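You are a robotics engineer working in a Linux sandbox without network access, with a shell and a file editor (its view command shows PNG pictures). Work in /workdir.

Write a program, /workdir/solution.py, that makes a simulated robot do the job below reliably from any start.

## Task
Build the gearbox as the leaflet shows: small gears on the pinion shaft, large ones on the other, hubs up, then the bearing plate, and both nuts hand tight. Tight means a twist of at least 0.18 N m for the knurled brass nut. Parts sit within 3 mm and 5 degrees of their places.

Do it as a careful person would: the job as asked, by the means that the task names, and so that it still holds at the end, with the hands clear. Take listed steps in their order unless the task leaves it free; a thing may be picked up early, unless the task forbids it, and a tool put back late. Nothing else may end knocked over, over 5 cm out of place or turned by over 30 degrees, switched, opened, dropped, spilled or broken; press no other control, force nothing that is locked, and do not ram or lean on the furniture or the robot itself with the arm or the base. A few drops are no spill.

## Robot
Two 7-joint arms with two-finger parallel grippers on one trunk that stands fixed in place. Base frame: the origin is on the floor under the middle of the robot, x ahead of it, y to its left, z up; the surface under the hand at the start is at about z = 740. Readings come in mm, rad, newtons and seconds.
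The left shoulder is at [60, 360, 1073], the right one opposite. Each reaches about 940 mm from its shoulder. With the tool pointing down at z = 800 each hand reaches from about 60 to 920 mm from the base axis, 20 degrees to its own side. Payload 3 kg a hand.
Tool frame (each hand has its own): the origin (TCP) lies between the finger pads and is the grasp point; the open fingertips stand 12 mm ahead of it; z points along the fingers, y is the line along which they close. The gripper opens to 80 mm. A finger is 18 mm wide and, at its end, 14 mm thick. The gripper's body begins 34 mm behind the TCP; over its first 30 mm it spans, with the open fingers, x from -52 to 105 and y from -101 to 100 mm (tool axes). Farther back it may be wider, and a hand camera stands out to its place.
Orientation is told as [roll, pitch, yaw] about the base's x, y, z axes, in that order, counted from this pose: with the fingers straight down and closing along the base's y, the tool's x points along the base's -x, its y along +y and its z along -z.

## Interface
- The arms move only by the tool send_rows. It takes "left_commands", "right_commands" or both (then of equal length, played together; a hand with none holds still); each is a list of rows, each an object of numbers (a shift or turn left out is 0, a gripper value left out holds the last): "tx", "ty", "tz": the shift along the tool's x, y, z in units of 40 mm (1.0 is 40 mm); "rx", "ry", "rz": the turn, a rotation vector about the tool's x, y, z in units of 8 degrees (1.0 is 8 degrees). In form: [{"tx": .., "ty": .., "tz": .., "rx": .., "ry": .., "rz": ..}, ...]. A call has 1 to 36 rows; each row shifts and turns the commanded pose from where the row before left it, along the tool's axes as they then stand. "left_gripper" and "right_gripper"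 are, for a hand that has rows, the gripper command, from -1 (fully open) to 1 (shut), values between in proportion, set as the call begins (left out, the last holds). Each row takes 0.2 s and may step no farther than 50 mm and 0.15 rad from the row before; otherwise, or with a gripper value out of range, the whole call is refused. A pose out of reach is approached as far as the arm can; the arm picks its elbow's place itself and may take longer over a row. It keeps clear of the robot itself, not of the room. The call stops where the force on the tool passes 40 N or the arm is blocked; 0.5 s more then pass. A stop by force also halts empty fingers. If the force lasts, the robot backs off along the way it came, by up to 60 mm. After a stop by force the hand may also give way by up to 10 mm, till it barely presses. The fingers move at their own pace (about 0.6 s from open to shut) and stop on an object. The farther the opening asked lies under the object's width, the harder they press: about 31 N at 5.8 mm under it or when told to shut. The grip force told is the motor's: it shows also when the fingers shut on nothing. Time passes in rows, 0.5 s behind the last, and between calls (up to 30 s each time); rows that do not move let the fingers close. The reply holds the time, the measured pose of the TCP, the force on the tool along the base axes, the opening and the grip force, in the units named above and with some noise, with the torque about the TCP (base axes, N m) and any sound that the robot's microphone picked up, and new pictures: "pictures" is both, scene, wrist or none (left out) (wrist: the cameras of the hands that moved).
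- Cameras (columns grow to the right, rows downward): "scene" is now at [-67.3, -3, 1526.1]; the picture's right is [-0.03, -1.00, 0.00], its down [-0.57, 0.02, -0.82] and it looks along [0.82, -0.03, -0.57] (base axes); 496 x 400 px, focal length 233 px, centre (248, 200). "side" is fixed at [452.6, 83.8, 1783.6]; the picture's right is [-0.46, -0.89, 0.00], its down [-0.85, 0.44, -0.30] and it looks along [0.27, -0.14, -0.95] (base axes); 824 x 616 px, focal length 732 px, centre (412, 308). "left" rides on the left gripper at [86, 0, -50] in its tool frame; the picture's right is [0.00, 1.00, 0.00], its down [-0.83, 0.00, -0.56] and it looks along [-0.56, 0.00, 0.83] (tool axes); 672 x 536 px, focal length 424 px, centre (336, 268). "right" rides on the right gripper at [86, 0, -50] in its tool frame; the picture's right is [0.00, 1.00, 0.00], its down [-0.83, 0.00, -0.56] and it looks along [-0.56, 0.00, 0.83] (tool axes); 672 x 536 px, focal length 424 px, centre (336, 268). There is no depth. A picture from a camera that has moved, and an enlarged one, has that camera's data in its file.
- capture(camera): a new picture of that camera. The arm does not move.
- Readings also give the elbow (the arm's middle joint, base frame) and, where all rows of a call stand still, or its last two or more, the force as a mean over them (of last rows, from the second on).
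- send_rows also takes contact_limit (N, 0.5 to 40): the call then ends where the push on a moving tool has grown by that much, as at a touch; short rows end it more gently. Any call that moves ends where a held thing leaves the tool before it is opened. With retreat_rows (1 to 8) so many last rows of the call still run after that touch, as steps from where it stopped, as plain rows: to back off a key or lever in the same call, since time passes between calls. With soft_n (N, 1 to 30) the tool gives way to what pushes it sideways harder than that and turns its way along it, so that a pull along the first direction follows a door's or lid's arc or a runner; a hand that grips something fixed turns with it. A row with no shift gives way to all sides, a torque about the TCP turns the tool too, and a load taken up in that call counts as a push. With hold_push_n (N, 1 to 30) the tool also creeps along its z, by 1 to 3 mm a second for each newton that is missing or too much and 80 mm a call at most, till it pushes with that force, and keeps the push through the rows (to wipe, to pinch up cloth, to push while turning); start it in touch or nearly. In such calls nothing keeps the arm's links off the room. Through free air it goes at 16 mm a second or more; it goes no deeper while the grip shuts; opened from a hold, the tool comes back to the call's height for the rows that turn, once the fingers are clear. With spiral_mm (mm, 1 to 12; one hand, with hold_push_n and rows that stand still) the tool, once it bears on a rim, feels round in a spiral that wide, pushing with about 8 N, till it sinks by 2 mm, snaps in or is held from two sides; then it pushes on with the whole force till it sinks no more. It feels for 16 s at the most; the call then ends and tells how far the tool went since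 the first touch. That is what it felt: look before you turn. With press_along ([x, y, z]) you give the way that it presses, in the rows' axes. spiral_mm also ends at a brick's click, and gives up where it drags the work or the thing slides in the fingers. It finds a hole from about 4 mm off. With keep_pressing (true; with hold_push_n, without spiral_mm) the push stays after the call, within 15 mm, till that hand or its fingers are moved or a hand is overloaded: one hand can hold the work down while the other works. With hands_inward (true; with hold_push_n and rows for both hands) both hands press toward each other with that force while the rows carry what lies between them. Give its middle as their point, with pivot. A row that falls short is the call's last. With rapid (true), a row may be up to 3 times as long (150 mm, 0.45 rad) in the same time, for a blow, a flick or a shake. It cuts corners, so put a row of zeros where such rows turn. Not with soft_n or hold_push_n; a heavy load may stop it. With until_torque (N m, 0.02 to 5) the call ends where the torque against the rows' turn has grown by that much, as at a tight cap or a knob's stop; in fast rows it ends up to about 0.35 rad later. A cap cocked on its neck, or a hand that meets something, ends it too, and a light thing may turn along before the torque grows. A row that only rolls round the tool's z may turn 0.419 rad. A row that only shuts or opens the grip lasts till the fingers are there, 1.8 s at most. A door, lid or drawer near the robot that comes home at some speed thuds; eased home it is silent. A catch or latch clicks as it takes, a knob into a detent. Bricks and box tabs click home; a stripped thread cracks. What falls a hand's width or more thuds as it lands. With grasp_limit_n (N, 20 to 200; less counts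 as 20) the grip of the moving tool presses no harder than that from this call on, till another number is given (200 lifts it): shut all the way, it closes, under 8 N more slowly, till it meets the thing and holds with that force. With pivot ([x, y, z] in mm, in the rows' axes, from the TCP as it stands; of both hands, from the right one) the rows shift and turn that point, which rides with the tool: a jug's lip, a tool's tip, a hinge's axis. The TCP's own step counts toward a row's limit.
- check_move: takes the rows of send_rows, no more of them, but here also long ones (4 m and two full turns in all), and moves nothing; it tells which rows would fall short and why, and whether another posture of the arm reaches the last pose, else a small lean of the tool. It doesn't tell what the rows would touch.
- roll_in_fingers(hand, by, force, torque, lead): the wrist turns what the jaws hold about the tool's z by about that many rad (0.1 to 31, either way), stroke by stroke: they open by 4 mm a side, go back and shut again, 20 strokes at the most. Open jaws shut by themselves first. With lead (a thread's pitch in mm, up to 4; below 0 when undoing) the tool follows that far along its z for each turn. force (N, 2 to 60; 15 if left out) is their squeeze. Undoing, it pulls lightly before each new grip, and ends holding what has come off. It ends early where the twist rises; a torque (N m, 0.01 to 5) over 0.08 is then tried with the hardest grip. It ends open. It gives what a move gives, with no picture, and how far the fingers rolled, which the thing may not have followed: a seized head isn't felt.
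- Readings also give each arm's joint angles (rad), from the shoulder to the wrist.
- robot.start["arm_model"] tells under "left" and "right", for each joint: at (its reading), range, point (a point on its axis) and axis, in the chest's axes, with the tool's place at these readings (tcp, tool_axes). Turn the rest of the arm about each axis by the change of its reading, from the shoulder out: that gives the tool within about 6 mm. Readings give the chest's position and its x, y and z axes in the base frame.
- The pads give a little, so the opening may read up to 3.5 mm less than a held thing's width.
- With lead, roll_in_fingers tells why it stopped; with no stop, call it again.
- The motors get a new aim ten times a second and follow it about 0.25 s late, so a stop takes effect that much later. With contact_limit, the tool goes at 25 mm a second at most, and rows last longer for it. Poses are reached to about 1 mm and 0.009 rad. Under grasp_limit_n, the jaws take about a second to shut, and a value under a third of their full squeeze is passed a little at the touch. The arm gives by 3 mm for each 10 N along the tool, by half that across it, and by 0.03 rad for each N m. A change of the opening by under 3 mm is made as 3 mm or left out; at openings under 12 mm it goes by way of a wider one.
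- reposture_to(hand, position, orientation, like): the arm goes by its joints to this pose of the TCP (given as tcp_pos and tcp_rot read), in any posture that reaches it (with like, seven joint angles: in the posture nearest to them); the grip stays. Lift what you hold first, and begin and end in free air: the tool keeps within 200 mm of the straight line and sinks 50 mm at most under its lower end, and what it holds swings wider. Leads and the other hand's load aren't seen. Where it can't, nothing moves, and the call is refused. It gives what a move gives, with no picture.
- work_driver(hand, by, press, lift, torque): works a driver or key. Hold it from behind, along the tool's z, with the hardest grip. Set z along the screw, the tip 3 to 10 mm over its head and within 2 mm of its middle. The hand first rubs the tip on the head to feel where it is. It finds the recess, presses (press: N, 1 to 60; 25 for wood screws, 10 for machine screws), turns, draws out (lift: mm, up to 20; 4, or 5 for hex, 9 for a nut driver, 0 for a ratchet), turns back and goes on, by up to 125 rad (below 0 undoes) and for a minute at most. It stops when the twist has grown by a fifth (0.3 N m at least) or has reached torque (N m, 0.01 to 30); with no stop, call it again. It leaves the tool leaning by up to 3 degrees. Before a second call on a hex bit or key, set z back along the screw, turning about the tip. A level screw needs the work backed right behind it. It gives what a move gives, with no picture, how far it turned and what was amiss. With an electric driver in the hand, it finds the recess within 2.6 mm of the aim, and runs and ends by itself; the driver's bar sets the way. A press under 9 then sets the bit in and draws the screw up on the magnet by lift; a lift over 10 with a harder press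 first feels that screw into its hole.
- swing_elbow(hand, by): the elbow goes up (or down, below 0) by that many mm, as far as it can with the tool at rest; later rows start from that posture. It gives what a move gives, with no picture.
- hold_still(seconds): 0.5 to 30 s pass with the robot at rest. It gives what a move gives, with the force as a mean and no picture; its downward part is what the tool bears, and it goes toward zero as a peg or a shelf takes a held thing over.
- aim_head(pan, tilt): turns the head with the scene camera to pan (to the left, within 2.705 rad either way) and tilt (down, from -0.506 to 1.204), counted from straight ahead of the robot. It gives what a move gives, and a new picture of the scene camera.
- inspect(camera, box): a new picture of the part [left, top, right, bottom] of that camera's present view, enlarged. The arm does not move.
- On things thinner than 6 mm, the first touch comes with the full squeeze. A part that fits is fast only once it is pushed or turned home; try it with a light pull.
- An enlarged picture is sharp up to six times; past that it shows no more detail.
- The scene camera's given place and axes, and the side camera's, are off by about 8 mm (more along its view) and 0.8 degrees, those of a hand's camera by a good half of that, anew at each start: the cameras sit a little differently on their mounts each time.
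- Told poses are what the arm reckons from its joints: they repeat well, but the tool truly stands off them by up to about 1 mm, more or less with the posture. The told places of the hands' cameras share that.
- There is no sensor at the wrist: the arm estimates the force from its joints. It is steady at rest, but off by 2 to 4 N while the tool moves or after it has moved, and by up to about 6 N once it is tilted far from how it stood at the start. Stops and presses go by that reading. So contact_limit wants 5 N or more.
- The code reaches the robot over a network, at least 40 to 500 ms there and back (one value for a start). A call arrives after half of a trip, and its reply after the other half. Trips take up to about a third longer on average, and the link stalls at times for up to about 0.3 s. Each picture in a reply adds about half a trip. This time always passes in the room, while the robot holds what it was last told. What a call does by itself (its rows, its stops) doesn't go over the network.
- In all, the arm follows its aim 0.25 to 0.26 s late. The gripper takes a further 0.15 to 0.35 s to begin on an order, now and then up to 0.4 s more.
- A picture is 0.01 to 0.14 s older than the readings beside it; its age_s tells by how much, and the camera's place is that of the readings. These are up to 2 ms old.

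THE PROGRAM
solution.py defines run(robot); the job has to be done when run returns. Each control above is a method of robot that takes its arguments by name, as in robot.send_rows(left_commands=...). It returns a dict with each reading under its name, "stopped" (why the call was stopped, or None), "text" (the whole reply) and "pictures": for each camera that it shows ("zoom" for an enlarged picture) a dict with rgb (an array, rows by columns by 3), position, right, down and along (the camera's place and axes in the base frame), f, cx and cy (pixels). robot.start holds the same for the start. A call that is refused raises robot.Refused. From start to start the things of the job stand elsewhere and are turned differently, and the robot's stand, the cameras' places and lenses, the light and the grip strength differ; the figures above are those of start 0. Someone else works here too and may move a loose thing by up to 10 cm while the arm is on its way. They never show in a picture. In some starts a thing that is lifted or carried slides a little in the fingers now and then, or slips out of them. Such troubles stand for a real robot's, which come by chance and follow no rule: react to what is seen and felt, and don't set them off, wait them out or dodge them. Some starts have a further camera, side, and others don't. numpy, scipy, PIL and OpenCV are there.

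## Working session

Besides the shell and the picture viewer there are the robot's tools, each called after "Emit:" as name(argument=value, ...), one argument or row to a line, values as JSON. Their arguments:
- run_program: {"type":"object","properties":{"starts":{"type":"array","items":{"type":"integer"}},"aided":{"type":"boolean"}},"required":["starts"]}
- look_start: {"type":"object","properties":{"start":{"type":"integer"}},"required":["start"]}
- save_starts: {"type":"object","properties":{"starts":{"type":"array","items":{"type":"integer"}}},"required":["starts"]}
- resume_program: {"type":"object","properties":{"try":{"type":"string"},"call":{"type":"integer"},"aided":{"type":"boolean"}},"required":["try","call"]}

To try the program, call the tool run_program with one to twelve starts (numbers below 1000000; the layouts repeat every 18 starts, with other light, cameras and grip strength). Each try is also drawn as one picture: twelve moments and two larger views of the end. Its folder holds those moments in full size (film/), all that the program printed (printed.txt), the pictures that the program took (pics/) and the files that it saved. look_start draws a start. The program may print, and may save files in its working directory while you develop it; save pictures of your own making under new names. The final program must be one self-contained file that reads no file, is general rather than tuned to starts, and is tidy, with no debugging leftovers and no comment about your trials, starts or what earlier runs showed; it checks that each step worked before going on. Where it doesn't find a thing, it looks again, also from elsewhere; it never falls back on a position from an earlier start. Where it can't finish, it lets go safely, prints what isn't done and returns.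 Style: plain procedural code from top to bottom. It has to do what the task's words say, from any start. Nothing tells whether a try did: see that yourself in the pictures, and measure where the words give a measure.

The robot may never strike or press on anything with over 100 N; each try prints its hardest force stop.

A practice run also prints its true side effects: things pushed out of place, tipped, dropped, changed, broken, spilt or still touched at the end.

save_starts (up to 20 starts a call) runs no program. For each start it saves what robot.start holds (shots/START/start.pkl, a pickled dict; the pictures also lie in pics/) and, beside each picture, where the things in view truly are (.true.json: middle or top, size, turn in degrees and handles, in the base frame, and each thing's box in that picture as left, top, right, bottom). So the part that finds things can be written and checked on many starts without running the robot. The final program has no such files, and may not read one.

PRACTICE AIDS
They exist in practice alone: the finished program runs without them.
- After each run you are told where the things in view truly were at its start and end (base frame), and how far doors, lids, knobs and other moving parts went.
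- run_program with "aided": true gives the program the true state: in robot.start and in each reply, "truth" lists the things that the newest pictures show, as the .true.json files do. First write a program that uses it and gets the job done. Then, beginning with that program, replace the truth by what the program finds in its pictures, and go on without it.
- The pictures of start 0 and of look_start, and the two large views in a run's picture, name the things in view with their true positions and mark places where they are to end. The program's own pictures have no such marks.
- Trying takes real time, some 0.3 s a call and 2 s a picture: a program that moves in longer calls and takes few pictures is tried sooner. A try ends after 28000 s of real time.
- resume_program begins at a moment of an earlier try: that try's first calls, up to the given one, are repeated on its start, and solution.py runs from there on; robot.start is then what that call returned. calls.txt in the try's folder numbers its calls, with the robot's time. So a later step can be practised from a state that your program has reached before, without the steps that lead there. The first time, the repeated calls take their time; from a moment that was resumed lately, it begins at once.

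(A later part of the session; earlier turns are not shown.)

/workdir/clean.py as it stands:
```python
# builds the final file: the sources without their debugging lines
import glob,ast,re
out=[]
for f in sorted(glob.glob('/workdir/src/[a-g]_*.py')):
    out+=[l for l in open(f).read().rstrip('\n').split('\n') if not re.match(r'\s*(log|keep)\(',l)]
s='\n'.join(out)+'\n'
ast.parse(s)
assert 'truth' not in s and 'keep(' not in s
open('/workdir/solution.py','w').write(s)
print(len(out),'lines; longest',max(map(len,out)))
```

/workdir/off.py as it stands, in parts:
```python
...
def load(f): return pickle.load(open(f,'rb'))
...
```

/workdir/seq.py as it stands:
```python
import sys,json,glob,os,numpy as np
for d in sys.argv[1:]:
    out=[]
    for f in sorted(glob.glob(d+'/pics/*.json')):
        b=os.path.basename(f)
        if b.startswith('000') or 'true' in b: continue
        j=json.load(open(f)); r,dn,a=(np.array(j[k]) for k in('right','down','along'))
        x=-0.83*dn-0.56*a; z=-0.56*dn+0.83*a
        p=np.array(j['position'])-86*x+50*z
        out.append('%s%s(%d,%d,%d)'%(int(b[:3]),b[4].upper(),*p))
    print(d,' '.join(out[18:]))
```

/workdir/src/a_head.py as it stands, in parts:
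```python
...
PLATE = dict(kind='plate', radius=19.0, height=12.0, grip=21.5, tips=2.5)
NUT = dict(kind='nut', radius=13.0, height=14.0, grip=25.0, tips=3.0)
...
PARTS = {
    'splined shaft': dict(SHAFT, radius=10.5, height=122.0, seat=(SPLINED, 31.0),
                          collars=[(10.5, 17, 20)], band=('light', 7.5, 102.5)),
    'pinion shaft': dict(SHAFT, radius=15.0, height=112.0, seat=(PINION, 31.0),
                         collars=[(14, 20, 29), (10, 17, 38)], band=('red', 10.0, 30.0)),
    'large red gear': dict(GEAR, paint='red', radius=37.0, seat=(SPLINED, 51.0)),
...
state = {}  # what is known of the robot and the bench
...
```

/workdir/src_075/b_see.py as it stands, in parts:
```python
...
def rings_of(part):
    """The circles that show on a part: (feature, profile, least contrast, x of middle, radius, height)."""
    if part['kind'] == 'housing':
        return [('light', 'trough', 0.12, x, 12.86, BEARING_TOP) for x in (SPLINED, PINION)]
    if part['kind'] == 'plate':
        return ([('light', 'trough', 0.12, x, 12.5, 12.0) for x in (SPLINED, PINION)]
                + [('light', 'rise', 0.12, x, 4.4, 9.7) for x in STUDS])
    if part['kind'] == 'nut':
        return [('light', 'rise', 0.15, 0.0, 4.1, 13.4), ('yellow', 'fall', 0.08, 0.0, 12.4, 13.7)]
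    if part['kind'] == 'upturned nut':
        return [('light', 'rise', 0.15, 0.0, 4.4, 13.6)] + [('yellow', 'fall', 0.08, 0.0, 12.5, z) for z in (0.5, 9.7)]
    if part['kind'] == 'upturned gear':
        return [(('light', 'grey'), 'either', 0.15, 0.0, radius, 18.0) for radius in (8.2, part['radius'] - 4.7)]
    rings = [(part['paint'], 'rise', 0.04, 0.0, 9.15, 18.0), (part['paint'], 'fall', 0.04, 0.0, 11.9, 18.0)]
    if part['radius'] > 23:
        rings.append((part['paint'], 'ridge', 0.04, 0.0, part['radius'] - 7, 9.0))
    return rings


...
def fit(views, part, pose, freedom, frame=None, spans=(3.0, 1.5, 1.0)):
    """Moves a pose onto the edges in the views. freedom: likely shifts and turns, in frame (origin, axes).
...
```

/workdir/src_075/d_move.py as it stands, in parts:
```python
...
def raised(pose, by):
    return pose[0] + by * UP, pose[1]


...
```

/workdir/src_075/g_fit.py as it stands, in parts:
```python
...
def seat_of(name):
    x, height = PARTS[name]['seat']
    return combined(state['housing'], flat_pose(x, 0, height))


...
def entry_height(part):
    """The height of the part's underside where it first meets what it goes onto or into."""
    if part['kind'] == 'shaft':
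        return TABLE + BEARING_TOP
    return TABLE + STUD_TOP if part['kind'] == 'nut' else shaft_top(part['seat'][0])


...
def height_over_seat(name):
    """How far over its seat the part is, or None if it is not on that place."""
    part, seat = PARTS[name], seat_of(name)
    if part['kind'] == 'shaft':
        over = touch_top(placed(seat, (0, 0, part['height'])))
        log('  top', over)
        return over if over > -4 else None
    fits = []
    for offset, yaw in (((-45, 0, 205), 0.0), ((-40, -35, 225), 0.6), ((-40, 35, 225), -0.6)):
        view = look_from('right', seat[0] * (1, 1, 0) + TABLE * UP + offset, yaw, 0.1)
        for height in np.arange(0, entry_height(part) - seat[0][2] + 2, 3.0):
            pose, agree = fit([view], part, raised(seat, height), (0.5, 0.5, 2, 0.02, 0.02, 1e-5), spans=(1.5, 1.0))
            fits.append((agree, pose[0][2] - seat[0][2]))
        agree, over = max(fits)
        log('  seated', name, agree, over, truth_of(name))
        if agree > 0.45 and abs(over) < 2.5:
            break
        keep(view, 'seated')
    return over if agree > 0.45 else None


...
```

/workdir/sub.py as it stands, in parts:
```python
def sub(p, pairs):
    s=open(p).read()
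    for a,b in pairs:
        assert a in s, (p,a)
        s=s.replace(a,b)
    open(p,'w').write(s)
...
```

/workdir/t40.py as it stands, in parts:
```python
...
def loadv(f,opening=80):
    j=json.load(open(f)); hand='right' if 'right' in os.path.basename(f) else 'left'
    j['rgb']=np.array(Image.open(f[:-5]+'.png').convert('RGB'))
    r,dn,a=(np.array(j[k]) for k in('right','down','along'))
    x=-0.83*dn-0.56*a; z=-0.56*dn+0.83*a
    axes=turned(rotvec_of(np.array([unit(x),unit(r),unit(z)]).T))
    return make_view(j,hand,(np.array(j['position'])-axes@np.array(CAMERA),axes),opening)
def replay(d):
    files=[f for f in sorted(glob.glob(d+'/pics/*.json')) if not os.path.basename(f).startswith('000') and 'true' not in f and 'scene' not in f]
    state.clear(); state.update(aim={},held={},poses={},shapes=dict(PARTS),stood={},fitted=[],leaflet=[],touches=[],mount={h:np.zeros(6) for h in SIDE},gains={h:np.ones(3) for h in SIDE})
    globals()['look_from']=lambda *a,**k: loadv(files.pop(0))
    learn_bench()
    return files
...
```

```bash
cd /workdir; python clean.py; cat > t45.py <<'EOF'
from t40 import *
def tcp(f):
    j=json.load(open(f)); r,dn,a=(np.array(j[k]) for k in('right','down','along'))
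    return np.array(j['position'])-86*(-0.83*dn-0.56*a)+50*(-0.56*dn+0.83*a)
R=[]
for d in sys.argv[2:]:
    try: files=replay(d)
    except Exception as e: print(d,e); continue
    names=list(PARTS)[2:]; o=[]; seen=[]
    second=[f[-14:-11] for f in files if 'right' in f and abs(tcp(f)[0]-720)<3 and abs(tcp(f)[2]-965)<3]
    for f in files:
        p=tcp(f)
        if names and 'right' in f and abs(p[0]-715)<3 and abs(p[2]-945)<3 and abs(p[1]-seat_of(names[0])[0][1])<3:
            name=names.pop(0); part,seat=PARTS[name],seat_of(name); v=loadv(f)
            fits=[]
            for height in np.arange(0, entry_height(part) - seat[0][2] + 2, 3.0):
                pose, agree = fit([v], part, raised(seat, height), (0.5, 0.5, 2, 0.02, 0.02, 1e-5), spans=(1.5, 1.0))
                fits.append((agree, pose[0][2] - seat[0][2]))
            ag,ov=max(fits); o.append('%.2f'%ag+('' if abs(ov)<1.5 else '(%.1f)'%ov))
            R.append((d,name,f,dict(state['mount']),dict(state['gains']),state['housing']))
    print(d[5:],' '.join(o),second,flush=True)
pickle.dump(R,open(sys.argv[1],'wb'))
EOF
(python t45.py s1.pkl runs/075_start1* runs/061_start1* > o1.txt 2>&1 &  python t45.py s2.pkl runs/070_start1* runs/029_start1* > o2.txt 2>&1; wait); cat o1.txt o2.txt
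```

```text
1656 lines; longest 120
075_start146 0.81 0.80 0.72 0.82 0.74 0.80 0.82 0.54 0.63 0.60 []
075_start147 0.82 0.71 0.46 0.81 0.69 0.80 0.80 0.56 0.71 0.67 []
075_start148 0.82 0.81 0.72 0.80 0.63(7.4) 0.78 0.81 0.56 0.63 0.48 ['209', '211']
075_start149 0.82 0.79 0.74 0.82 0.71 0.80 0.81 0.56 0.60 0.58 []
075_start150 0.82 0.79 0.69 0.83 0.69 0.80 0.82 0.54 0.63 0.63 []
075_start151 0.81 0.72 0.62 0.78 0.68 0.80 0.78 0.56 0.50 0.60 []
075_start152 0.80 0.77 0.73 0.81 0.63 0.78 0.78 0.54 0.58 0.46 []
075_start153 0.81 0.81 0.67 0.76 0.64 0.79 0.79 0.56 0.52 0.52 []
075_start154 0.82 0.79 0.73 0.82 0.72 0.81 0.80 0.54 0.74 0.68 []
075_start155 0.82 0.81 0.68 0.82 0.72 0.80 0.81 0.62 0.65 0.71 []
075_start156 0.81 0.82 0.73 0.83 0.73 0.80 0.81 0.51 0.75 0.67 []
075_start157 0.81 0.79 0.71 0.81 0.74 0.80 0.80 0.56 0.63 0.58 []
061_start122 0.82 0.76 0.68 0.83 0.71 0.78 0.80 0.55 0.65 0.65 []
061_start123 0.82 0.80 0.72 0.81 0.71 0.79 0.81 0.58 0.52 0.67 []
061_start124 0.82 0.77 0.59(1.9) 0.80 0.59(7.5) 0.79 0.81 0.56 0.54 0.62 ['219', '221']
061_start125 0.81 0.80 0.73 0.81 0.68 0.80 0.80 0.55 0.63 0.63 []
061_start126 0.82 0.80 0.73 0.82 0.71 0.81 0.81 0.53 0.77 0.75 []
061_start127 0.80 0.82 0.71 0.82 0.71 0.81 0.80 0.53 0.60 0.58 []
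061_start128 0.82 0.80 0.73 0.82 0.69 0.79 0.80 0.57 []
061_start129 0.80 0.79 0.68 0.81 0.64 0.79 0.79 0.53 0.56 0.48 []
061_start130 0.82 0.76 0.68 0.81 0.65 0.79 0.80 0.57 0.69 0.62 []
061_start131 0.81 0.79 0.69 0.82 0.72 0.80 0.82 0.59 0.67 0.65 []
061_start132 0.80 0.77 0.71 0.81 0.60 0.80 0.80 0.51 0.52 0.58 []
061_start133 0.81 0.81 0.71 0.81 0.71 0.80 0.80 0.56 0.62 0.62 []
070_start134 0.82 0.80 0.73 0.81 0.71 0.79 0.81 0.56 0.58 0.56 []
070_start135 0.83 0.79 0.69 0.80 0.62 0.78 0.79 0.56 0.58 0.62 []
070_start136 0.83 0.80 0.73 0.78 0.65 0.79 0.81 0.55 0.58 0.67 []
070_start137 0.82 0.79 0.74 0.80 0.62 0.79 0.79 0.56 0.52 0.52 []
070_start138 0.82 0.80 0.68 0.81 0.71 0.79 0.79 0.56 0.60 0.42 ['386']
070_start139 0.81 0.79 0.63 0.82 0.71 0.79 0.80 0.52 0.63 0.54 []
070_start140 0.81 0.82 0.72 0.82 0.68 0.80 0.80 0.54 0.63 0.62 []
070_start141 0.81 0.82 0.68 0.81 0.72 0.80 0.81 0.53 0.65 0.54 []
070_start142 0.00(102.0) ['112', '115']
070_start143 0.81 0.68 0.53(2.1) 0.80 0.56 0.76 0.80 0.52 0.50 0.48 []
070_start144 0.80 0.76 0.67 0.82 0.67 0.82 0.80 0.53 0.67 0.69 []
070_start145  []
029_start110 0.81 0.76 0.68 0.78 0.63 0.79 0.77 0.55 0.48 0.46 []
029_start111 0.81 0.79 0.63 0.82 0.71 0.81 0.82 []
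029_start112 0.82 0.80 0.63 0.80 0.64 0.78 0.79 0.59 0.56 []
029_start113 0.80 0.79 0.64 0.83 0.73 0.80 0.83 0.56 0.67 0.62 []
029_start114 0.82 0.79 0.72 0.82 0.69 0.80 0.80 0.57 0.66 0.67 []
029_start115 0.82 0.73 0.58 0.79 0.64 0.78 0.82 0.56 0.40 0.52 ['326']
029_start116 0.81 0.79 0.59 0.82 0.68 0.79 0.81 0.54 0.63 []
029_start117 0.82 0.79 0.73 0.81 0.68 0.79 0.80 0.60 0.71 0.67 []
029_start118 0.82 0.76 0.59 0.82 0.69 0.79 0.81 0.53 0.56 0.60 []
029_start119 0.81 0.79 0.63 0.78 0.63 0.78 0.79 0.55 0.46 0.50 []
029_start120 0.80 0.79 0.68 0.82 0.72 0.81 0.82 0.55 0.69 0.35 ['365']
029_start121 0.82 0.80 0.69 0.81 0.69 0.79 0.81 0.56 0.48 0.65 []
```

```bash
cd /workdir; cat > t46.py <<'EOF'
from t40 import *
R=pickle.load(open('s1.pkl','rb'))+pickle.load(open('s2.pkl','rb'))
np.set_printoptions(precision=2,suppress=True,linewidth=200)
def seated(v,name,part):
    seat=seat_of(name); fits=[]
    for height in np.arange(0, entry_height(PARTS[name]) - seat[0][2] + 2, 3.0):
        pose, agree = fit([v], part, raised(seat, height), (0.5, 0.5, 2, 0.02, 0.02, 1e-5), spans=(1.5, 1.0))
        fits.append((agree, pose[0][2] - seat[0][2]))
    return max(fits)
import collections
D=collections.defaultdict(list)
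state.update(mount={},gains={})
for d,name,f,mount,gains,housing in R:
    if name not in ('small blue gear','bearing plate','first nut','second nut'): continue
    state.update(mount=mount,gains=gains,housing=housing); v=loadv(f)
    for blur in (0.15,0.3,0.45):
        if name=='small blue gear': D['plate false',blur].append(seated(v,'bearing plate',dict(PLATE,blur=blur)))
        if name=='bearing plate':
            D['plate true',blur].append(seated(v,name,dict(PLATE,blur=blur)))
            for n in ('first nut','second nut'): D['nut false',blur].append(seated(v,n,dict(NUT,blur=blur)))
        if 'nut' in name: D['nut true',blur].append(seated(v,name,dict(NUT,blur=blur)))
for k,v in sorted(D.items()):
    a=np.array(v); print(k,len(a),np.percentile(a[:,0],[0,3,10,50,90,97,100]),np.percentile(a[:,1],[0,3,50,97,100]))
EOF
python t46.py
```

```text
('nut false', 0.15) 90 [0.   0.   0.   0.2  0.31 0.34 0.41] [-0.69 -0.4   0.62 15.   15.12]
('nut false', 0.3) 90 [0.   0.   0.   0.25 0.4  0.43 0.47] [-0.43 -0.4   0.89 15.   15.16]
('nut false', 0.45) 90 [0.   0.   0.   0.3  0.42 0.5  0.53] [-0.43 -0.4   0.72 15.04 15.17]
('nut true', 0.15) 86 [0.35 0.44 0.48 0.62 0.69 0.74 0.77] [-1.07 -0.87 -0.18  0.79  0.85]
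('nut true', 0.3) 86 [0.48 0.51 0.58 0.69 0.81 0.83 0.87] [-1.07 -0.87 -0.19  0.76  0.95]
('nut true', 0.45) 86 [0.54 0.59 0.64 0.75 0.87 0.89 0.94] [-1.07 -0.87 -0.19  0.66  0.84]
('plate false', 0.15) 46 [0.15 0.16 0.17 0.2  0.25 0.27 0.28] [-0.97  1.01 13.09 22.76 23.56]
('plate false', 0.3) 46 [0.18 0.18 0.22 0.25 0.31 0.33 0.38] [-0.97 -0.24 12.94 25.44 30.73]
('plate false', 0.45) 46 [0.2  0.22 0.26 0.31 0.36 0.39 0.44] [-0.97 -0.64 11.55 27.48 30.73]
('plate true', 0.15) 45 [0.51 0.52 0.53 0.56 0.57 0.59 0.62] [0.07 0.28 0.8  1.4  1.46]
('plate true', 0.3) 45 [0.56 0.56 0.58 0.6  0.62 0.63 0.67] [0.23 0.28 0.8  1.44 1.52]
('plate true', 0.45) 45 [0.6  0.62 0.63 0.67 0.7  0.73 0.73] [-0.03  0.09  0.58  1.32  1.46]
```

```bash
cd /workdir; cat > t47.py <<'EOF'
exec(open('t46.py').read().split("import collections")[0])
import t40, collections
_r=t40.rings_of
t40.rings_of=lambda part: part.get('rings') or _r(part)
M={'old':None}
for r,z in ((4.1,14.5),(4.4,13.8),(4.0,15.5),(4.7,13.8)):
    M[r,z]=[('yellow','rise',0.08,0.0,r,z),('yellow','fall',0.08,0.0,12.4,13.7)]
M['outer']=[('yellow','fall',0.08,0.0,12.4,13.7)]
D=collections.defaultdict(list)
state.update(mount={},gains={})
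for d,name,f,mount,gains,housing in R:
    if name not in ('bearing plate','first nut','second nut'): continue
    state.update(mount=mount,gains=gains,housing=housing); v=loadv(f)
    for k,rings in M.items():
      for blur in (0.15,0.4):
        if name=='bearing plate':
            for n in ('first nut','second nut'): D[str(k),blur,'false'].append(seated(v,n,dict(NUT,rings=rings,blur=blur)))
        else: D[str(k),blur,'true'].append(seated(v,name,dict(NUT,rings=rings,blur=blur)))
for k,v in sorted(D.items()):
    a=np.array(v); print(k,len(a),np.percentile(a[:,0],[0,3,10,50,90,97,100]),np.percentile(a[:,1],[0,3,50,97,100]))
EOF
python t47.py
```

```text
('(4.0, 15.5)', 0.15, 'false') 90 [0. 0. 0. 0. 0. 0. 0.] [15. 15. 15. 15. 15.]
('(4.0, 15.5)', 0.15, 'true') 86 [0.4  0.52 0.55 0.63 0.78 0.85 0.88] [-1.42 -1.15 -0.49  0.09  0.36]
('(4.0, 15.5)', 0.4, 'false') 90 [0. 0. 0. 0. 0. 0. 0.] [15. 15. 15. 15. 15.]
('(4.0, 15.5)', 0.4, 'true') 86 [0.63 0.66 0.71 0.89 0.98 1.   1.  ] [-1.42 -1.15 -0.49  0.09  0.36]
('(4.1, 14.5)', 0.15, 'false') 90 [0. 0. 0. 0. 0. 0. 0.] [15. 15. 15. 15. 15.]
('(4.1, 14.5)', 0.15, 'true') 86 [0.58 0.6  0.68 0.77 0.85 0.87 0.9 ] [-1.17 -1.   -0.4   0.56  0.72]
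('(4.1, 14.5)', 0.4, 'false') 90 [0. 0. 0. 0. 0. 0. 0.] [15. 15. 15. 15. 15.]
('(4.1, 14.5)', 0.4, 'true') 86 [0.77 0.85 0.89 0.94 1.   1.   1.  ] [-1.17 -1.   -0.4   0.13  0.72]
('(4.4, 13.8)', 0.15, 'false') 90 [0. 0. 0. 0. 0. 0. 0.] [15. 15. 15. 15. 15.]
('(4.4, 13.8)', 0.15, 'true') 86 [0.54 0.6  0.63 0.73 0.87 0.91 0.96] [-1.08 -0.96 -0.35  0.65  0.76]
('(4.4, 13.8)', 0.4, 'false') 90 [0. 0. 0. 0. 0. 0. 0.] [15. 15. 15. 15. 15.]
('(4.4, 13.8)', 0.4, 'true') 86 [0.69 0.75 0.79 0.86 0.95 0.98 1.  ] [-1.08 -0.96 -0.35  0.67  0.76]
('(4.7, 13.8)', 0.15, 'false') 90 [0. 0. 0. 0. 0. 0. 0.] [15. 15. 15. 15. 15.]
('(4.7, 13.8)', 0.15, 'true') 86 [0.51 0.53 0.57 0.66 0.79 0.91 0.92] [-1.1  -0.96 -0.4   0.38  0.91]
('(4.7, 13.8)', 0.4, 'false') 90 [0. 0. 0. 0. 0. 0. 0.] [15. 15. 15. 15. 15.]
('(4.7, 13.8)', 0.4, 'true') 86 [0.64 0.67 0.71 0.77 0.9  0.98 1.  ] [-1.1  -0.96 -0.4   0.55  0.91]
('old', 0.15, 'false') 90 [0.   0.   0.   0.2  0.31 0.34 0.41] [-0.69 -0.4   0.62 15.   15.12]
('old', 0.15, 'true') 86 [0.35 0.44 0.48 0.62 0.69 0.74 0.77] [-1.07 -0.87 -0.18  0.79  0.85]
('old', 0.4, 'false') 90 [0.   0.   0.   0.3  0.41 0.48 0.51] [-0.43 -0.4   0.72 15.04 15.17]
('old', 0.4, 'true') 86 [0.54 0.57 0.62 0.73 0.85 0.88 0.89] [-1.07 -0.87 -0.19  0.78  0.9 ]
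('outer', 0.15, 'false') 90 [0. 0. 0. 0. 0. 0. 0.] [15. 15. 15. 15. 15.]
('outer', 0.15, 'true') 86 [0.68 0.8  0.86 1.   1.   1.   1.  ] [-1.15 -1.   -0.37  0.21  0.47]
('outer', 0.4, 'false') 90 [0. 0. 0. 0. 0. 0. 0.] [15. 15. 15. 15. 15.]
('outer', 0.4, 'true') 86 [0.91 0.95 1.   1.   1.   1.   1.  ] [-1.15 -1.   -0.37  0.21  0.47]
```

```bash
cd /workdir; cat > e3.py <<'EOF'
from sub import *
sub('src/b_see.py', [("""        return [('light', 'rise', 0.15, 0.0, 4.1, 13.4), ('yellow', 'fall', 0.08, 0.0, 12.4, 13.7)]
""", """        hole = [] if part.get('on_seat') else [('light', 'rise', 0.15, 0.0, 4.1, 13.4)]  # a stud would fill it
        return hole + [('yellow', 'fall', 0.08, 0.0, 12.4, 13.7)]
""")])
sub('src/g_fit.py', [("""    part, seat = PARTS[name], seat_of(name)
    if part['kind'] == 'shaft':
        over = touch_top""", """    part, seat = dict(PARTS[name], on_seat=True), seat_of(name)
    if part['kind'] == 'shaft':
        over = touch_top"""), ("if agree > 0.45 and abs(over) < 2.5:", "if agree > 0.4 and abs(over) < 2.5:"), ("return over if agree > 0.45 else None", "return over if agree > 0.4 else None")])
EOF
python e3.py; cat > t48.py <<'EOF'
import sys,json,glob,os,numpy as np
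def seq(d):
    out=[]
    for f in sorted(glob.glob(d+'/pics/*.json')):
        b=os.path.basename(f)
        if b.startswith('000') or 'true' in b or 'scene' in b: continue
        j=json.load(open(f)); r,dn,a=(np.array(j[k]) for k in('right','down','along'))
        out.append((int(b[:3]),b[4].upper(),np.array(j['position'])-86*(-0.83*dn-0.56*a)+50*(-0.56*dn+0.83*a)))
    return out
for d in sys.argv[1:]:
    S=seq(d)[18:]; o=[]
    for k in range(1,len(S)):
        n,h,p=S[k]; m,g,q=S[k-1]
        if 947.5<p[2]<965 and h==g and np.hypot(*(p-q)[:2])<(75 if p[2]>952 else 3) and not(abs(p[0]-715)<3 and p[2]<948) and not abs(q[0]-715)<3:
            nxt=next((s for s in S[k+1:] if s[2][2]<840 or 910<s[2][2]<926),None)
            o.append('%d%s z%d(%d,%d)->%s'%(m,g,q[2],q[0],q[1],nxt and '(%d,%d)'%tuple(nxt[2][:2])))
    if o: print(d[5:],' ; '.join(o))
EOF
python t48.py runs/075_start1* runs/070_start1* runs/061_start1* runs/029_start1*
```

```text
075_start146 139R z788(587,118)->(593,116) ; 346L z779(756,246)->(756,248)
075_start147 74R z913(847,-286)->(847,-285)
075_start151 74R z914(843,-317)->(844,-317) ; 92R z914(844,-317)->(844,-317) ; 174R z933(657,71)->(617,125) ; 223R z869(738,-244)->(740,-245) ; 285R z788(735,-393)->(736,-394) ; 390R z936(687,-39)->(670,-20) ; 415R z866(648,-20)->(651,-15)
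075_start155 266L z782(589,-76)->(598,-80) ; 311R z935(707,-40)->(590,-14) ; 324R z880(590,-14)->(579,-52)
075_start156 213R z862(744,-331)->(741,-329) ; 226R z930(751,-209)->(747,-247) ; 273R z901(640,131)->(640,126) ; 334R z867(552,4)->(538,11)
075_start157 142R z869(571,60)->(576,58) ; 276R z781(627,-71)->(628,-73)
070_start137 161R z895(620,-345)->(591,-327) ; 259R z789(570,199)->(570,200)
070_start141 105R z862(621,-232)->(620,-231) ; 262L z788(570,200)->(591,224) ; 292L z783(628,-67)->(628,-63)
070_start142 115R z965(720,-59)->None ; 117R z951(720,-60)->None
070_start143 75R z884(848,-305)->(848,-305)
070_start144 124L z787(729,221)->(731,224) ; 242R z788(722,-313)->(721,-312) ; 326R z923(606,-17)->(609,-11)
061_start123 153R z786(660,-364)->(665,-449) ; 184R z788(753,-244)->(752,-244) ; 299L z782(627,-67)->(627,-66) ; 310L z783(627,-67)->(628,-65) ; 340L z781(588,-47)->(589,-46)
061_start127 127L z785(698,166)->(638,242)
061_start128 196R z885(611,205)->(607,205) ; 308R z920(670,79)->(662,98) ; 326R z951(663,96)->(668,95) ; 366R z951(659,98)->(667,108) ; 387L z836(667,108)->(665,98) ; 390L z950(667,108)->(665,98) ; 480R z826(662,88)->(666,97) ; 510R z825(662,88)->(665,97) ; 540R z826(663,92)->(664,98)
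061_start131 332R z876(611,161)->(604,167) ; 345R z921(635,133)->(608,165)
061_start133 213R z923(580,192)->(579,190) ; 262L z790(660,213)->(698,245)
029_start112 359R z946(759,-2)->None
029_start113 226L z785(570,251)->(615,166) ; 290R z779(610,160)->(611,161)
029_start114 105R z929(609,-240)->(610,-237) ; 276R z780(579,-55)->(578,-54)
029_start117 135R z785(569,-191)->(619,-264)
029_start119 275R z826(589,-77)->(648,-45)
```

```bash
cd /workdir; python clean.py; (python t45.py s1b.pkl runs/075_start14* > o1.txt 2>&1 &  python t40.py runs/075_start151 runs/075_start147 runs/070_start143 > o2.txt 2>&1; wait); cat o1.txt o2.txt; cp solution.py cand_076.py; rm -rf src_076; cp -r src src_076
```

```text
1657 lines; longest 120
075_start146 0.81 0.80 0.72 0.82 0.74 0.80 0.82 0.54 0.63 0.60 []
075_start147 0.82 0.71 0.46 0.81 0.69 0.80 0.80 0.56 0.71 0.67 []
075_start148 0.82 0.81 0.72 0.80 0.63(7.4) 0.78 0.81 0.56 0.63 0.48 ['209', '211']
075_start149 0.82 0.79 0.74 0.82 0.71 0.80 0.81 0.56 0.60 0.58 []
151 spl B 0.26 0.68 | h70 lk0.25 all0.67 one0.77 | h40 lk0.25 all0.73 one0.72  ;; pin B 0.26 0.77 | h70 lk0.24 all0.61 one0.40 | h70 lk0.24 all0.62 one0.45 | h70 lk0.23 all0.67 one0.53 | h40 lk0.23 all0.65 one0.62
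147 spl B 0.24 0.78 | h70 lk0.22 all0.72 one0.58 | h40 lk0.23 all0.77 one0.70  ;; pin B 0.26 0.82 | h70 lk0.25 all0.66 one0.45 | h70 lk0.25 all0.67 one0.45 | h40 lk0.24 all0.73 one0.68
143 spl B 0.27 0.66 | h70 lk0.24 all0.63 one0.83 | h40 lk0.24 all0.63 one0.85  ;; pin B 0.24 0.68 | h70 lk0.23 all0.63 one0.70 | h40 lk0.23 all0.51 one0.52 | h70 lk0.23 all0.62 one0.70 | h40 lk0.23 all0.57 one0.62
```

Emit:
run_program(
  starts=[158,159,160,161,162,163,164,165,166,167,168,169],
)

```text
start 158: the program ran to its end; ended at 921 s after 334 calls; force stops 0; side effects: none; picture: runs/076_start158/film.png
truly, at the start (base frame, mm): pinion shaft middle [859.0, -258.0, 804.0], turned -110.0 degrees; splined shaft middle [836.0, -324.0, 809.0], turned -110.0 degrees; large red marked gear middle [607.0, -285.0, 749.0], turned -60.0 degrees; large yellow marked gear middle [718.0, 251.0, 749.0], turned -129.0 degrees; small yellow marked gear middle [587.0, -387.0, 749.0], turned 87.0 degrees; large green marked gear middle [729.0, -203.0, 749.0], turned -159.0 degrees; small green marked gear middle [613.0, 157.0, 749.0], turned 147.0 degrees; large blue marked gear middle [715.0, -390.0, 749.0], turned -145.0 degrees; small blue marked gear middle [605.0, 265.0, 749.0], turned 164.0 degrees; bearing plate middle [616.0, -59.0, 746.0], turned -56.0 degrees; knurled brass nut middle [631.0, 78.0, 747.0], turned 25.0 degrees; knurled brass nut middle [699.0, 144.0, 747.0], turned -35.0 degrees
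truly, at the end (base frame, mm): pinion shaft middle [760.0, -46.0, 827.0], turned -111.0 degrees; splined shaft middle [760.0, -94.0, 832.0], turned -112.0 degrees; large red marked gear middle [760.0, -94.0, 800.0], turned -21.0 degrees; large yellow marked gear middle [760.0, -94.0, 818.0], turned -81.0 degrees; small yellow marked gear middle [760.0, -46.0, 818.0], turned 127.0 degrees; large green marked gear middle [760.0, -94.0, 836.0], turned -167.0 degrees; small green marked gear middle [760.0, -46.0, 836.0], turned -151.0 degrees; large blue marked gear middle [760.0, -94.0, 854.0], turned -108.0 degrees; small blue marked gear middle [760.0, -46.0, 854.0], turned -157.0 degrees; bearing plate middle [760.0, -75.0, 870.0], turned -90.0 degrees; knurled brass nut middle [760.0, -2.0, 881.0], turned 80.0 degrees; knurled brass nut middle [760.0, -148.0, 881.0], turned -76.0 degrees

start 159: the program ran to its end; ended at 985 s after 373 calls; force stops 0; side effects: none; picture: runs/076_start159/film.png
truly, at the start (base frame, mm): pinion shaft middle [877.0, -315.0, 804.0], turned -84.0 degrees; splined shaft middle [885.0, -384.0, 809.0], turned -84.0 degrees; large red marked gear middle [622.0, -233.0, 749.0], turned -51.0 degrees; large yellow marked gear middle [746.0, 201.0, 749.0], turned -83.0 degrees; small yellow marked gear middle [660.0, -364.0, 749.0], turned 65.0 degrees; large green marked gear middle [754.0, -245.0, 749.0], turned -170.0 degrees; small green marked gear middle [635.0, 204.0, 749.0], turned 150.0 degrees; large blue marked gear middle [753.0, -378.0, 749.0], turned -138.0 degrees; small blue marked gear middle [682.0, 319.0, 749.0], turned -173.0 degrees; bearing plate middle [629.0, -70.0, 746.0],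 turned -114.0 degrees; knurled brass nut middle [559.0, 71.0, 747.0], turned 4.0 degrees; knurled brass nut middle [839.0, 212.0, 747.0], turned 1.0 degrees; shaft block middle [881.0, -349.0, 752.0], turned -84.0 degrees
truly, at the end (base frame, mm): pinion shaft middle [760.0, -46.0, 827.0], turned -84.0 degrees; splined shaft middle [760.0, -94.0, 832.0], turned -82.0 degrees; large red marked gear middle [760.0, -94.0, 800.0], turned -10.0 degrees; large yellow marked gear middle [760.0, -94.0, 818.0], turned -22.0 degrees; small yellow marked gear middle [760.0, -46.0, 818.0], turned 104.0 degrees; large green marked gear middle [760.0, -94.0, 836.0], turned -129.0 degrees; small green marked gear middle [760.0, -46.0, 836.0], turned -152.0 degrees; large blue marked gear middle [760.0, -94.0, 854.0], turned -92.0 degrees; small blue marked gear middle [760.0, -46.0, 854.0], turned -129.0 degrees; bearing plate middle [760.0, -75.0, 870.0], turned -90.0 degrees; knurled brass nut middle [760.0, -148.0, 881.0], turned 26.0 degrees; knurled brass nut middle [760.0, -2.0, 881.0], turned 54.0 degrees

start 160: the program ran to its end; ended at 1007 s after 338 calls; force stops 0; side effects: none; picture: runs/076_start160/film.png
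truly, at the start (base frame, mm): pinion shaft middle [884.0, -173.0, 804.0], turned -87.0 degrees; splined shaft middle [888.0, -242.0, 809.0], turned -87.0 degrees; large red marked gear middle [595.0, -260.0, 749.0], turned -74.0 degrees; large yellow marked gear middle [719.0, 183.0, 749.0], turned -77.0 degrees; small yellow marked gear middle [639.0, -381.0, 749.0], turned 122.0 degrees; large green marked gear middle [727.0, -205.0, 749.0], turned -169.0 degrees; small green marked gear middle [634.0, 207.0, 749.0], turned 140.0 degrees; large blue marked gear middle [728.0, -340.0, 749.0], turned -153.0 degrees; small blue marked gear middle [721.0, 337.0, 749.0], turned 130.0 degrees; bearing plate middle [636.0, -53.0, 746.0], turned -121.0 degrees; knurled brass nut middle [615.0, 83.0, 747.0], turned -5.0 degrees; knurled brass nut middle [780.0, 267.0, 747.0], turned 0.0 degrees; shaft block middle [886.0, -208.0, 752.0], turned -87.0 degrees
truly, at the end (base frame, mm): pinion shaft middle [760.0, -46.0, 827.0], turned -97.0 degrees; splined shaft middle [760.0, -94.0, 832.0], turned -89.0 degrees; large red marked gear middle [760.0, -94.0, 800.0], turned -26.0 degrees; large yellow marked gear middle [760.0, -94.0, 818.0], turned -31.0 degrees; small yellow marked gear middle [760.0, -46.0, 818.0], turned 162.0 degrees; large green marked gear middle [760.0, -94.0, 836.0], turned -172.0 degrees; small green marked gear middle [760.0, -46.0, 836.0], turned -164.0 degrees; large blue marked gear middle [760.0, -94.0, 854.0], turned -112.0 degrees; small blue marked gear middle [760.0, -46.0, 854.0], turned 174.0 degrees; bearing plate middle [760.0, -75.0, 870.0], turned -90.0 degrees; knurled brass nut middle [760.0, -148.0, 881.0], turned 27.0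 degrees; knurled brass nut middle [760.0, -2.0, 881.0], turned 53.0 degrees

start 161: the program ran to its end; ended at 1035 s after 339 calls; force stops 0; side effects: none; picture: runs/076_start161/film.png
truly, at the start (base frame, mm): pinion shaft middle [848.0, -305.0, 804.0], turned -68.0 degrees; splined shaft middle [874.0, -370.0, 809.0], turned -68.0 degrees; large red marked gear middle [606.0, -283.0, 749.0], turned -66.0 degrees; large yellow marked gear middle [708.0, 169.0, 749.0], turned -109.0 degrees; small yellow marked gear middle [587.0, -373.0, 749.0], turned 90.0 degrees; large green marked gear middle [720.0, -243.0, 749.0], turned -142.0 degrees; small green marked gear middle [609.0, 223.0, 749.0], turned 137.0 degrees; large blue marked gear middle [739.0, -341.0, 749.0], turned -160.0 degrees; small blue marked gear middle [724.0, 274.0, 749.0], turned 171.0 degrees; bearing plate middle [616.0, -66.0, 746.0], turned -82.0 degrees; knurled brass nut middle [661.0, 81.0, 747.0], turned -18.0 degrees; knurled brass nut middle [844.0, 211.0, 747.0], turned -33.0 degrees
truly, at the end (base frame, mm): pinion shaft middle [760.0, -46.0, 827.0], turned -66.0 degrees; splined shaft middle [760.0, -94.0, 832.0], turned -68.0 degrees; large red marked gear middle [760.0, -94.0, 800.0], turned -28.0 degrees; large yellow marked gear middle [760.0, -94.0, 818.0], turned -61.0 degrees; small yellow marked gear middle [760.0, -46.0, 818.0], turned 131.0 degrees; large green marked gear middle [760.0, -94.0, 836.0], turned -94.0 degrees; small green marked gear middle [760.0, -46.0, 836.0], turned 176.0 degrees; large blue marked gear middle [760.0, -94.0, 854.0], turned -116.0 degrees; small blue marked gear middle [760.0, -46.0, 854.0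], turned -131.0 degrees; bearing plate middle [760.0, -75.0, 870.0], turned -90.0 degrees; knurled brass nut middle [760.0, -148.0, 881.0], turned 60.0 degrees; knurled brass nut middle [760.0, -2.0, 881.0], turned 16.0 degrees

start 162: the program ran to its end; ended at 906 s after 329 calls; force stops 0; side effects: none; picture: runs/076_start162/film.png
truly, at the start (base frame, mm): pinion shaft middle [855.0, -272.0, 804.0], turned -106.0 degrees; splined shaft middle [836.0, -339.0, 809.0], turned -106.0 degrees; large red marked gear middle [610.0, -265.0, 749.0], turned -63.0 degrees; large yellow marked gear middle [729.0, 220.0, 749.0], turned -114.0 degrees; small yellow marked gear middle [588.0, -374.0, 749.0], turned 106.0 degrees; large green marked gear middle [729.0, -214.0, 749.0], turned -147.0 degrees; small green marked gear middle [599.0, 206.0, 749.0], turned 134.0 degrees; large blue marked gear middle [717.0, -313.0, 749.0], turned -157.0 degrees; small blue marked gear middle [602.0, 299.0, 749.0], turned 171.0 degrees; bearing plate middle [629.0, -44.0, 746.0], turned -85.0 degrees; knurled brass nut middle [606.0, 116.0, 747.0], turned -13.0 degrees; knurled brass nut middle [895.0, 175.0, 747.0], turned -5.0 degrees; shaft block middle [845.0, -306.0, 752.0], turned -106.0 degrees
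truly, at the end (base frame, mm): pinion shaft middle [760.0, -46.0, 827.0], turned -106.0 degrees; splined shaft middle [760.0, -94.0, 832.0], turned -107.0 degrees; large red marked gear middle [760.0, -94.0, 800.0], turned -23.0 degrees; large yellow marked gear middle [760.0, -94.0, 818.0], turned -68.0 degrees; small yellow marked gear middle [760.0, -46.0, 818.0], turned 144.0 degrees; large green marked gear middle [760.0, -94.0, 836.0], turned -113.0 degrees; small green marked gear middle [760.0, -46.0, 836.0], turned -175.0 degrees; large blue marked gear middle [760.0, -94.0, 854.0], turned -111.0 degrees; small blue marked gear middle [760.0, -46.0, 854.0], turned -157.0 degrees; bearing plate middle [760.0, -75.0, 870.0], turned -90.0 degrees; knurled brass nut middle [760.0, -148.0, 881.0], turned 18.0 degrees; knurled brass nut middle [760.0, -2.0, 881.0], turned 52.0 degrees

start 163: the program ran to its end; ended at 1092 s after 339 calls; force stops 0; side effects: none; picture: runs/076_start163/film.png
truly, at the start (base frame, mm): pinion shaft middle [887.0, -235.0, 804.0], turned -87.0 degrees; splined shaft middle [890.0, -305.0, 809.0], turned -87.0 degrees; large red marked gear middle [609.0, -213.0, 749.0], turned -58.0 degrees; large yellow marked gear middle [698.0, 169.0, 749.0], turned -106.0 degrees; small yellow marked gear middle [629.0, -318.0, 749.0], turned 63.0 degrees; large green marked gear middle [780.0, -245.0, 749.0], turned -171.0 degrees; small green marked gear middle [581.0, 186.0, 749.0], turned 140.0 degrees; large blue marked gear middle [786.0, -346.0, 749.0], turned -142.0 degrees; small blue marked gear middle [714.0, 327.0, 749.0], turned 152.0 degrees; bearing plate middle [644.0, -37.0, 746.0],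 turned -98.0 degrees; knurled brass nut middle [580.0, -33.0, 747.0], turned 10.0 degrees; knurled brass nut middle [773.0, 150.0, 747.0], turned 13.0 degrees; shaft block middle [888.0, -270.0, 752.0], turned -87.0 degrees
truly, at the end (base frame, mm): pinion shaft middle [760.0, -46.0, 827.0], turned -95.0 degrees; splined shaft middle [760.0, -94.0, 832.0], turned -81.0 degrees; large red marked gear middle [760.0, -94.0, 800.0], turned -16.0 degrees; large yellow marked gear middle [760.0, -94.0, 818.0], turned -55.0 degrees; large green marked gear middle [760.0, -94.0, 836.0], turned -141.0 degrees; small green marked gear middle [760.0, -46.0, 836.0], turned -171.0 degrees; large blue marked gear middle [760.0, -94.0, 854.0], turned -97.0 degrees; small blue marked gear middle [760.0, -46.0, 854.0], turned -156.0 degrees; bearing plate middle [760.0, -75.0, 870.0], turned -90.0 degrees; knurled brass nut middle [760.0, -148.0, 881.0], turned 32.0 degrees; knurled brass nut middle [760.0, -2.0, 881.0], turned 56.0 degrees

start 164: the program ran to its end; ended at 1038 s after 329 calls; force stops 0; side effects: none; picture: runs/076_start164/film.png
truly, at the start (base frame, mm): pinion shaft middle [844.0, -264.0, 804.0], turned -73.0 degrees; splined shaft middle [864.0, -330.0, 809.0], turned -73.0 degrees; large red marked gear middle [605.0, -259.0, 749.0], turned -48.0 degrees; large yellow marked gear middle [711.0, 165.0, 749.0], turned -76.0 degrees; small yellow marked gear middle [577.0, -361.0, 749.0], turned 85.0 degrees; large green marked gear middle [719.0, -245.0, 749.0], turned -136.0 degrees; small green marked gear middle [610.0, 206.0, 749.0], turned 101.0 degrees; large blue marked gear middle [725.0, -373.0, 749.0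], turned 167.0 degrees; small blue marked gear middle [750.0, 320.0, 749.0], turned 140.0 degrees; bearing plate middle [625.0, -40.0, 746.0], turned -94.0 degrees; knurled brass nut middle [663.0, 96.0, 747.0], turned 0.0 degrees; knurled brass nut middle [757.0, 246.0, 747.0], turned -9.0 degrees
truly, at the end (base frame, mm): pinion shaft middle [760.0, -46.0, 827.0], turned -72.0 degrees; splined shaft middle [760.0, -94.0, 832.0], turned -75.0 degrees; large red marked gear middle [760.0, -94.0, 800.0], turned -5.0 degrees; large yellow marked gear middle [760.0, -94.0, 818.0], turned -32.0 degrees; small yellow marked gear middle [760.0, -46.0, 818.0], turned 121.0 degrees; large green marked gear middle [760.0, -94.0, 836.0], turned -93.0 degrees; small green marked gear middle [760.0, -46.0, 836.0], turned 157.0 degrees; large blue marked gear middle [760.0, -94.0, 854.0], turned -150.0 degrees; small blue marked gear middle [760.0, -46.0, 854.0], turned -174.0 degrees; bearing plate middle [760.0, -75.0, 870.0], turned -90.0 degrees; knurled brass nut middle [760.0, -2.0, 881.0], turned -75.0 degrees; knurled brass nut middle [760.0, -148.0, 881.0], turned 36.0 degrees

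start 165: the program ran to its end; ended at 968 s after 308 calls; force stops 0; side effects: none; picture: runs/076_start165/film.png
truly, at the start (base frame, mm): pinion shaft middle [848.0, -287.0, 804.0], turned -105.0 degrees; splined shaft middle [830.0, -354.0, 809.0], turned -105.0 degrees; large red marked gear middle [617.0, -287.0, 749.0], turned -60.0 degrees; large yellow marked gear middle [728.0, 180.0, 749.0], turned -128.0 degrees; small yellow marked gear middle [622.0, -428.0, 749.0], turned 104.0 degrees; large green marked gear middle [728.0, -263.0, 749.0], turned -121.0 degrees; small green marked gear middle [594.0, 200.0, 749.0], turned 121.0 degrees; large blue marked gear middle [698.0, -392.0, 749.0], turned 177.0 degrees; small blue marked gear middle [624.0, 312.0, 749.0], turned 120.0 degrees; bearing plate middle [589.0, -43.0, 746.0], turned -80.0 degrees; knurled brass nut middle [625.0, 102.0, 747.0], turned -19.0 degrees; knurled brass nut middle [706.0, 267.0, 747.0], turned 18.0 degrees
truly, at the end (base frame, mm): pinion shaft middle [760.0, -46.0, 827.0], turned -104.0 degrees; splined shaft middle [760.0, -94.0, 832.0], turned -104.0 degrees; large red marked gear middle [760.0, -95.0, 800.0], turned -23.0 degrees; large yellow marked gear middle [760.0, -94.0, 818.0], turned -83.0 degrees; small yellow marked gear middle [760.0, -46.0, 818.0], turned 152.0 degrees; large green marked gear middle [760.0, -94.0, 836.0], turned -84.0 degrees; small green marked gear middle [760.0, -46.0, 836.0], turned 164.0 degrees; large blue marked gear middle [760.0, -94.0, 854.0], turned -141.0 degrees; small blue marked gear middle [760.0, -46.0, 854.0], turned 157.0 degrees; bearing plate middle [760.0, -75.0, 870.0], turned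 -90.0 degrees; knurled brass nut middle [760.0, -148.0, 881.0], turned 24.0 degrees; knurled brass nut middle [760.0, -2.0, 881.0], turned 45.0 degrees; shaft block middle [839.0, -320.0, 752.0], turned -105.0 degrees

start 166: the program ran to its end; ended at 1000 s after 344 calls; force stops 0; side effects: none; picture: runs/076_start166/film.png
truly, at the start (base frame, mm): pinion shaft middle [869.0, -232.0, 804.0], turned -117.0 degrees; splined shaft middle [837.0, -294.0, 809.0], turned -117.0 degrees; large red marked gear middle [604.0, -246.0, 749.0], turned -57.0 degrees; large yellow marked gear middle [716.0, 205.0, 749.0], turned -122.0 degrees; small yellow marked gear middle [723.0, -315.0, 749.0], turned 101.0 degrees; large green marked gear middle [732.0, -218.0, 749.0], turned -138.0 degrees; small green marked gear middle [574.0, 162.0, 749.0], turned 131.0 degrees; large blue marked gear middle [788.0, -403.0, 749.0], turned 175.0 degrees; small blue marked gear middle [574.0, 254.0, 749.0], turned 152.0 degrees; bearing plate middle [630.0, -28.0, 746.0], turned -104.0 degrees; knurled brass nut middle [680.0, 125.0, 747.0], turned 6.0 degrees; knurled brass nut middle [792.0, 191.0, 747.0], turned -1.0 degrees; shaft block middle [853.0, -263.0, 752.0], turned -117.0 degrees
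truly, at the end (base frame, mm): pinion shaft middle [760.0, -46.0, 827.0], turned -115.0 degrees; splined shaft middle [760.0, -94.0, 832.0], turned -117.0 degrees; large red marked gear middle [760.0, -94.0, 800.0], turned -20.0 degrees; large yellow marked gear middle [760.0, -94.0, 818.0], turned -81.0 degrees; small yellow marked gear middle [760.0, -46.0, 818.0], turned 147.0 degrees; large green marked gear middle [760.0, -94.0, 836.0], turned -112.0 degrees; small green marked gear middle [760.0, -46.0, 836.0], turned 166.0 degrees; large blue marked gear middle [760.0, -94.0, 854.0], turned -139.0 degrees; small blue marked gear middle [760.0, -46.0, 854.0], turned -158.0 degrees; bearing plate middle [760.0, -75.0, 870.0], turned -90.0 degrees; knurled brass nut middle [760.0, -148.0, 881.0], turned -71.0 degrees; knurled brass nut middle [760.0, -2.0, 881.0], turned 34.0 degrees

start 167: the program ran to its end; ended at 981 s after 311 calls; force stops 0; side effects: none; picture: runs/076_start167/film.png
truly, at the start (base frame, mm): pinion shaft middle [866.0, -289.0, 804.0], turned -95.0 degrees; splined shaft middle [860.0, -359.0, 809.0], turned -95.0 degrees; large red marked gear middle [617.0, -220.0, 749.0], turned -68.0 degrees; large yellow marked gear middle [709.0, 176.0, 749.0], turned -86.0 degrees; small yellow marked gear middle [658.0, -422.0, 749.0], turned 111.0 degrees; large green marked gear middle [728.0, -232.0, 749.0], turned -144.0 degrees; small green marked gear middle [621.0, 168.0, 749.0], turned 122.0 degrees; large blue marked gear middle [739.0, -384.0, 749.0], turned 164.0 degrees; small blue marked gear middle [572.0, 252.0, 749.0], turned 155.0 degrees; bearing plate middle [588.0, -26.0, 746.0], turned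 -92.0 degrees; knurled brass nut middle [652.0, 51.0, 747.0], turned 15.0 degrees; knurled brass nut middle [731.0, 281.0, 747.0], turned 0.0 degrees
truly, at the end (base frame, mm): pinion shaft middle [760.0, -46.0, 827.0], turned -92.0 degrees; splined shaft middle [760.0, -94.0, 832.0], turned -96.0 degrees; large red marked gear middle [760.0, -94.0, 800.0], turned -27.0 degrees; large yellow marked gear middle [760.0, -94.0, 818.0], turned -42.0 degrees; small yellow marked gear middle [760.0, -46.0, 818.0], turned 161.0 degrees; large green marked gear middle [760.0, -94.0, 836.0], turned -99.0 degrees; small green marked gear middle [760.0, -46.0, 836.0], turned -175.0 degrees; large blue marked gear middle [760.0, -94.0, 854.0], turned -149.0 degrees; small blue marked gear middle [760.0, -46.0, 854.0], turned -158.0 degrees; bearing plate middle [760.0, -75.0, 870.0], turned -90.0 degrees; knurled brass nut middle [760.0, -148.0, 881.0], turned -101.0 degrees; knurled brass nut middle [760.0, -2.0, 881.0], turned 17.0 degrees

start 168: the program ran to its end; ended at 947 s after 332 calls; force stops 0; side effects: none; picture: runs/076_start168/film.png
truly, at the start (base frame, mm): pinion shaft middle [848.0, -262.0, 804.0], turned -88.0 degrees; splined shaft middle [851.0, -332.0, 809.0], turned -88.0 degrees; large red marked gear middle [610.0, -239.0, 749.0], turned -86.0 degrees; large yellow marked gear middle [740.0, 202.0, 749.0], turned -95.0 degrees; small yellow marked gear middle [710.0, -437.0, 749.0], turned 88.0 degrees; large green marked gear middle [715.0, -208.0, 749.0], turned -137.0 degrees; small green marked gear middle [653.0, 92.0, 749.0], turned 99.0 degrees; large blue marked gear middle [729.0, -348.0, 749.0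], turned -137.0 degrees; small blue marked gear middle [592.0, 286.0, 749.0], turned 168.0 degrees; bearing plate middle [581.0, -60.0, 746.0], turned -74.0 degrees; knurled brass nut middle [672.0, 162.0, 747.0], turned 16.0 degrees; knurled brass nut middle [842.0, 118.0, 747.0], turned 8.0 degrees
truly, at the end (base frame, mm): pinion shaft middle [760.0, -46.0, 827.0], turned -90.0 degrees; splined shaft middle [760.0, -94.0, 832.0], turned -89.0 degrees; large red marked gear middle [760.0, -94.0, 800.0], turned -38.0 degrees; large yellow marked gear middle [760.0, -94.0, 818.0], turned -53.0 degrees; small yellow marked gear middle [760.0, -46.0, 818.0], turned 141.0 degrees; large green marked gear middle [760.0, -94.0, 836.0], turned -96.0 degrees; small green marked gear middle [760.0, -46.0, 836.0], turned 179.0 degrees; large blue marked gear middle [760.0, -94.0, 854.0], turned -90.0 degrees; small blue marked gear middle [760.0, -46.0, 854.0], turned -150.0 degrees; bearing plate middle [760.0, -75.0, 870.0], turned -90.0 degrees; knurled brass nut middle [760.0, -148.0, 881.0], turned 62.0 degrees; knurled brass nut middle [760.0, -2.0, 881.0], turned 51.0 degrees

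start 169: the program ran to its end; ended at 974 s after 340 calls; force stops 0; side effects: none; picture: runs/076_start169/film.png
truly, at the start (base frame, mm): pinion shaft middle [844.0, -318.0, 804.0], turned -78.0 degrees; splined shaft middle [859.0, -386.0, 809.0], turned -78.0 degrees; large red marked gear middle [621.0, -278.0, 749.0], turned -81.0 degrees; large yellow marked gear middle [700.0, 175.0, 749.0], turned -91.0 degrees; small yellow marked gear middle [611.0, -364.0, 749.0], turned 130.0 degrees; large green marked gear middle [738.0, -245.0, 749.0], turned -118.0 degrees; small green marked gear middle [609.0, 217.0, 749.0], turned 101.0 degrees; large blue marked gear middle [736.0, -395.0, 749.0], turned -142.0 degrees; small blue marked gear middle [724.0, 280.0, 749.0], turned 141.0 degrees; bearing plate middle [615.0, -134.0, 746.0], turned -59.0 degrees; knurled brass nut middle [640.0, 29.0, 747.0], turned 19.0 degrees; knurled brass nut middle [794.0, 275.0, 747.0], turned -27.0 degrees
truly, at the end (base frame, mm): pinion shaft middle [760.0, -46.0, 827.0], turned -76.0 degrees; splined shaft middle [760.0, -94.0, 832.0], turned -77.0 degrees; large red marked gear middle [760.0, -94.0, 800.0], turned -44.0 degrees; large yellow marked gear middle [760.0, -94.0, 818.0], turned -33.0 degrees; small yellow marked gear middle [760.0, -46.0, 818.0], turned -172.0 degrees; large green marked gear middle [760.0, -94.0, 836.0], turned -67.0 degrees; small green marked gear middle [760.0, -46.0, 836.0], turned 138.0 degrees; large blue marked gear middle [760.0, -94.0, 854.0], turned -96.0 degrees; small blue marked gear middle [760.0, -46.0, 854.0], turned -158.0 degrees; bearing plate middle [760.0, -75.0, 870.0], turned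 -90.0 degrees; knurled brass nut middle [760.0, -148.0, 881.0], turned 84.0 degrees; knurled brass nut middle [760.0, -2.0, 881.0], turned 22.0 degrees; shaft block middle [851.0, -352.0, 752.0], turned -78.0 degrees
```

```bash
cd /workdir; cat runs/076_*/printed.txt | wc -c; python t48.py runs/076_start1*; python seq.py runs/076_start163 | tr ' ' '\n' | grep -E "R\(71[3-6],-4[4-7],94" ; for s in runs/076_*; do echo -n "$(grep -c roll_in $s/calls.txt) "; done
```

```text
0
076_start159 122L z787(746,201)->(746,202) ; 140L z787(745,202)->(744,200)
076_start162 154R z785(588,-373)->(667,-394)
076_start164 191R z783(611,206)->(611,117)
076_start166 279R z911(596,2)->(596,0) ; 292R z874(595,0)->(594,0)
167R(715,-45,946)
203R(714,-45,946)
255R(714,-45,945)
5 6 6 6 6 7 6 6 6 6 6 6 
```

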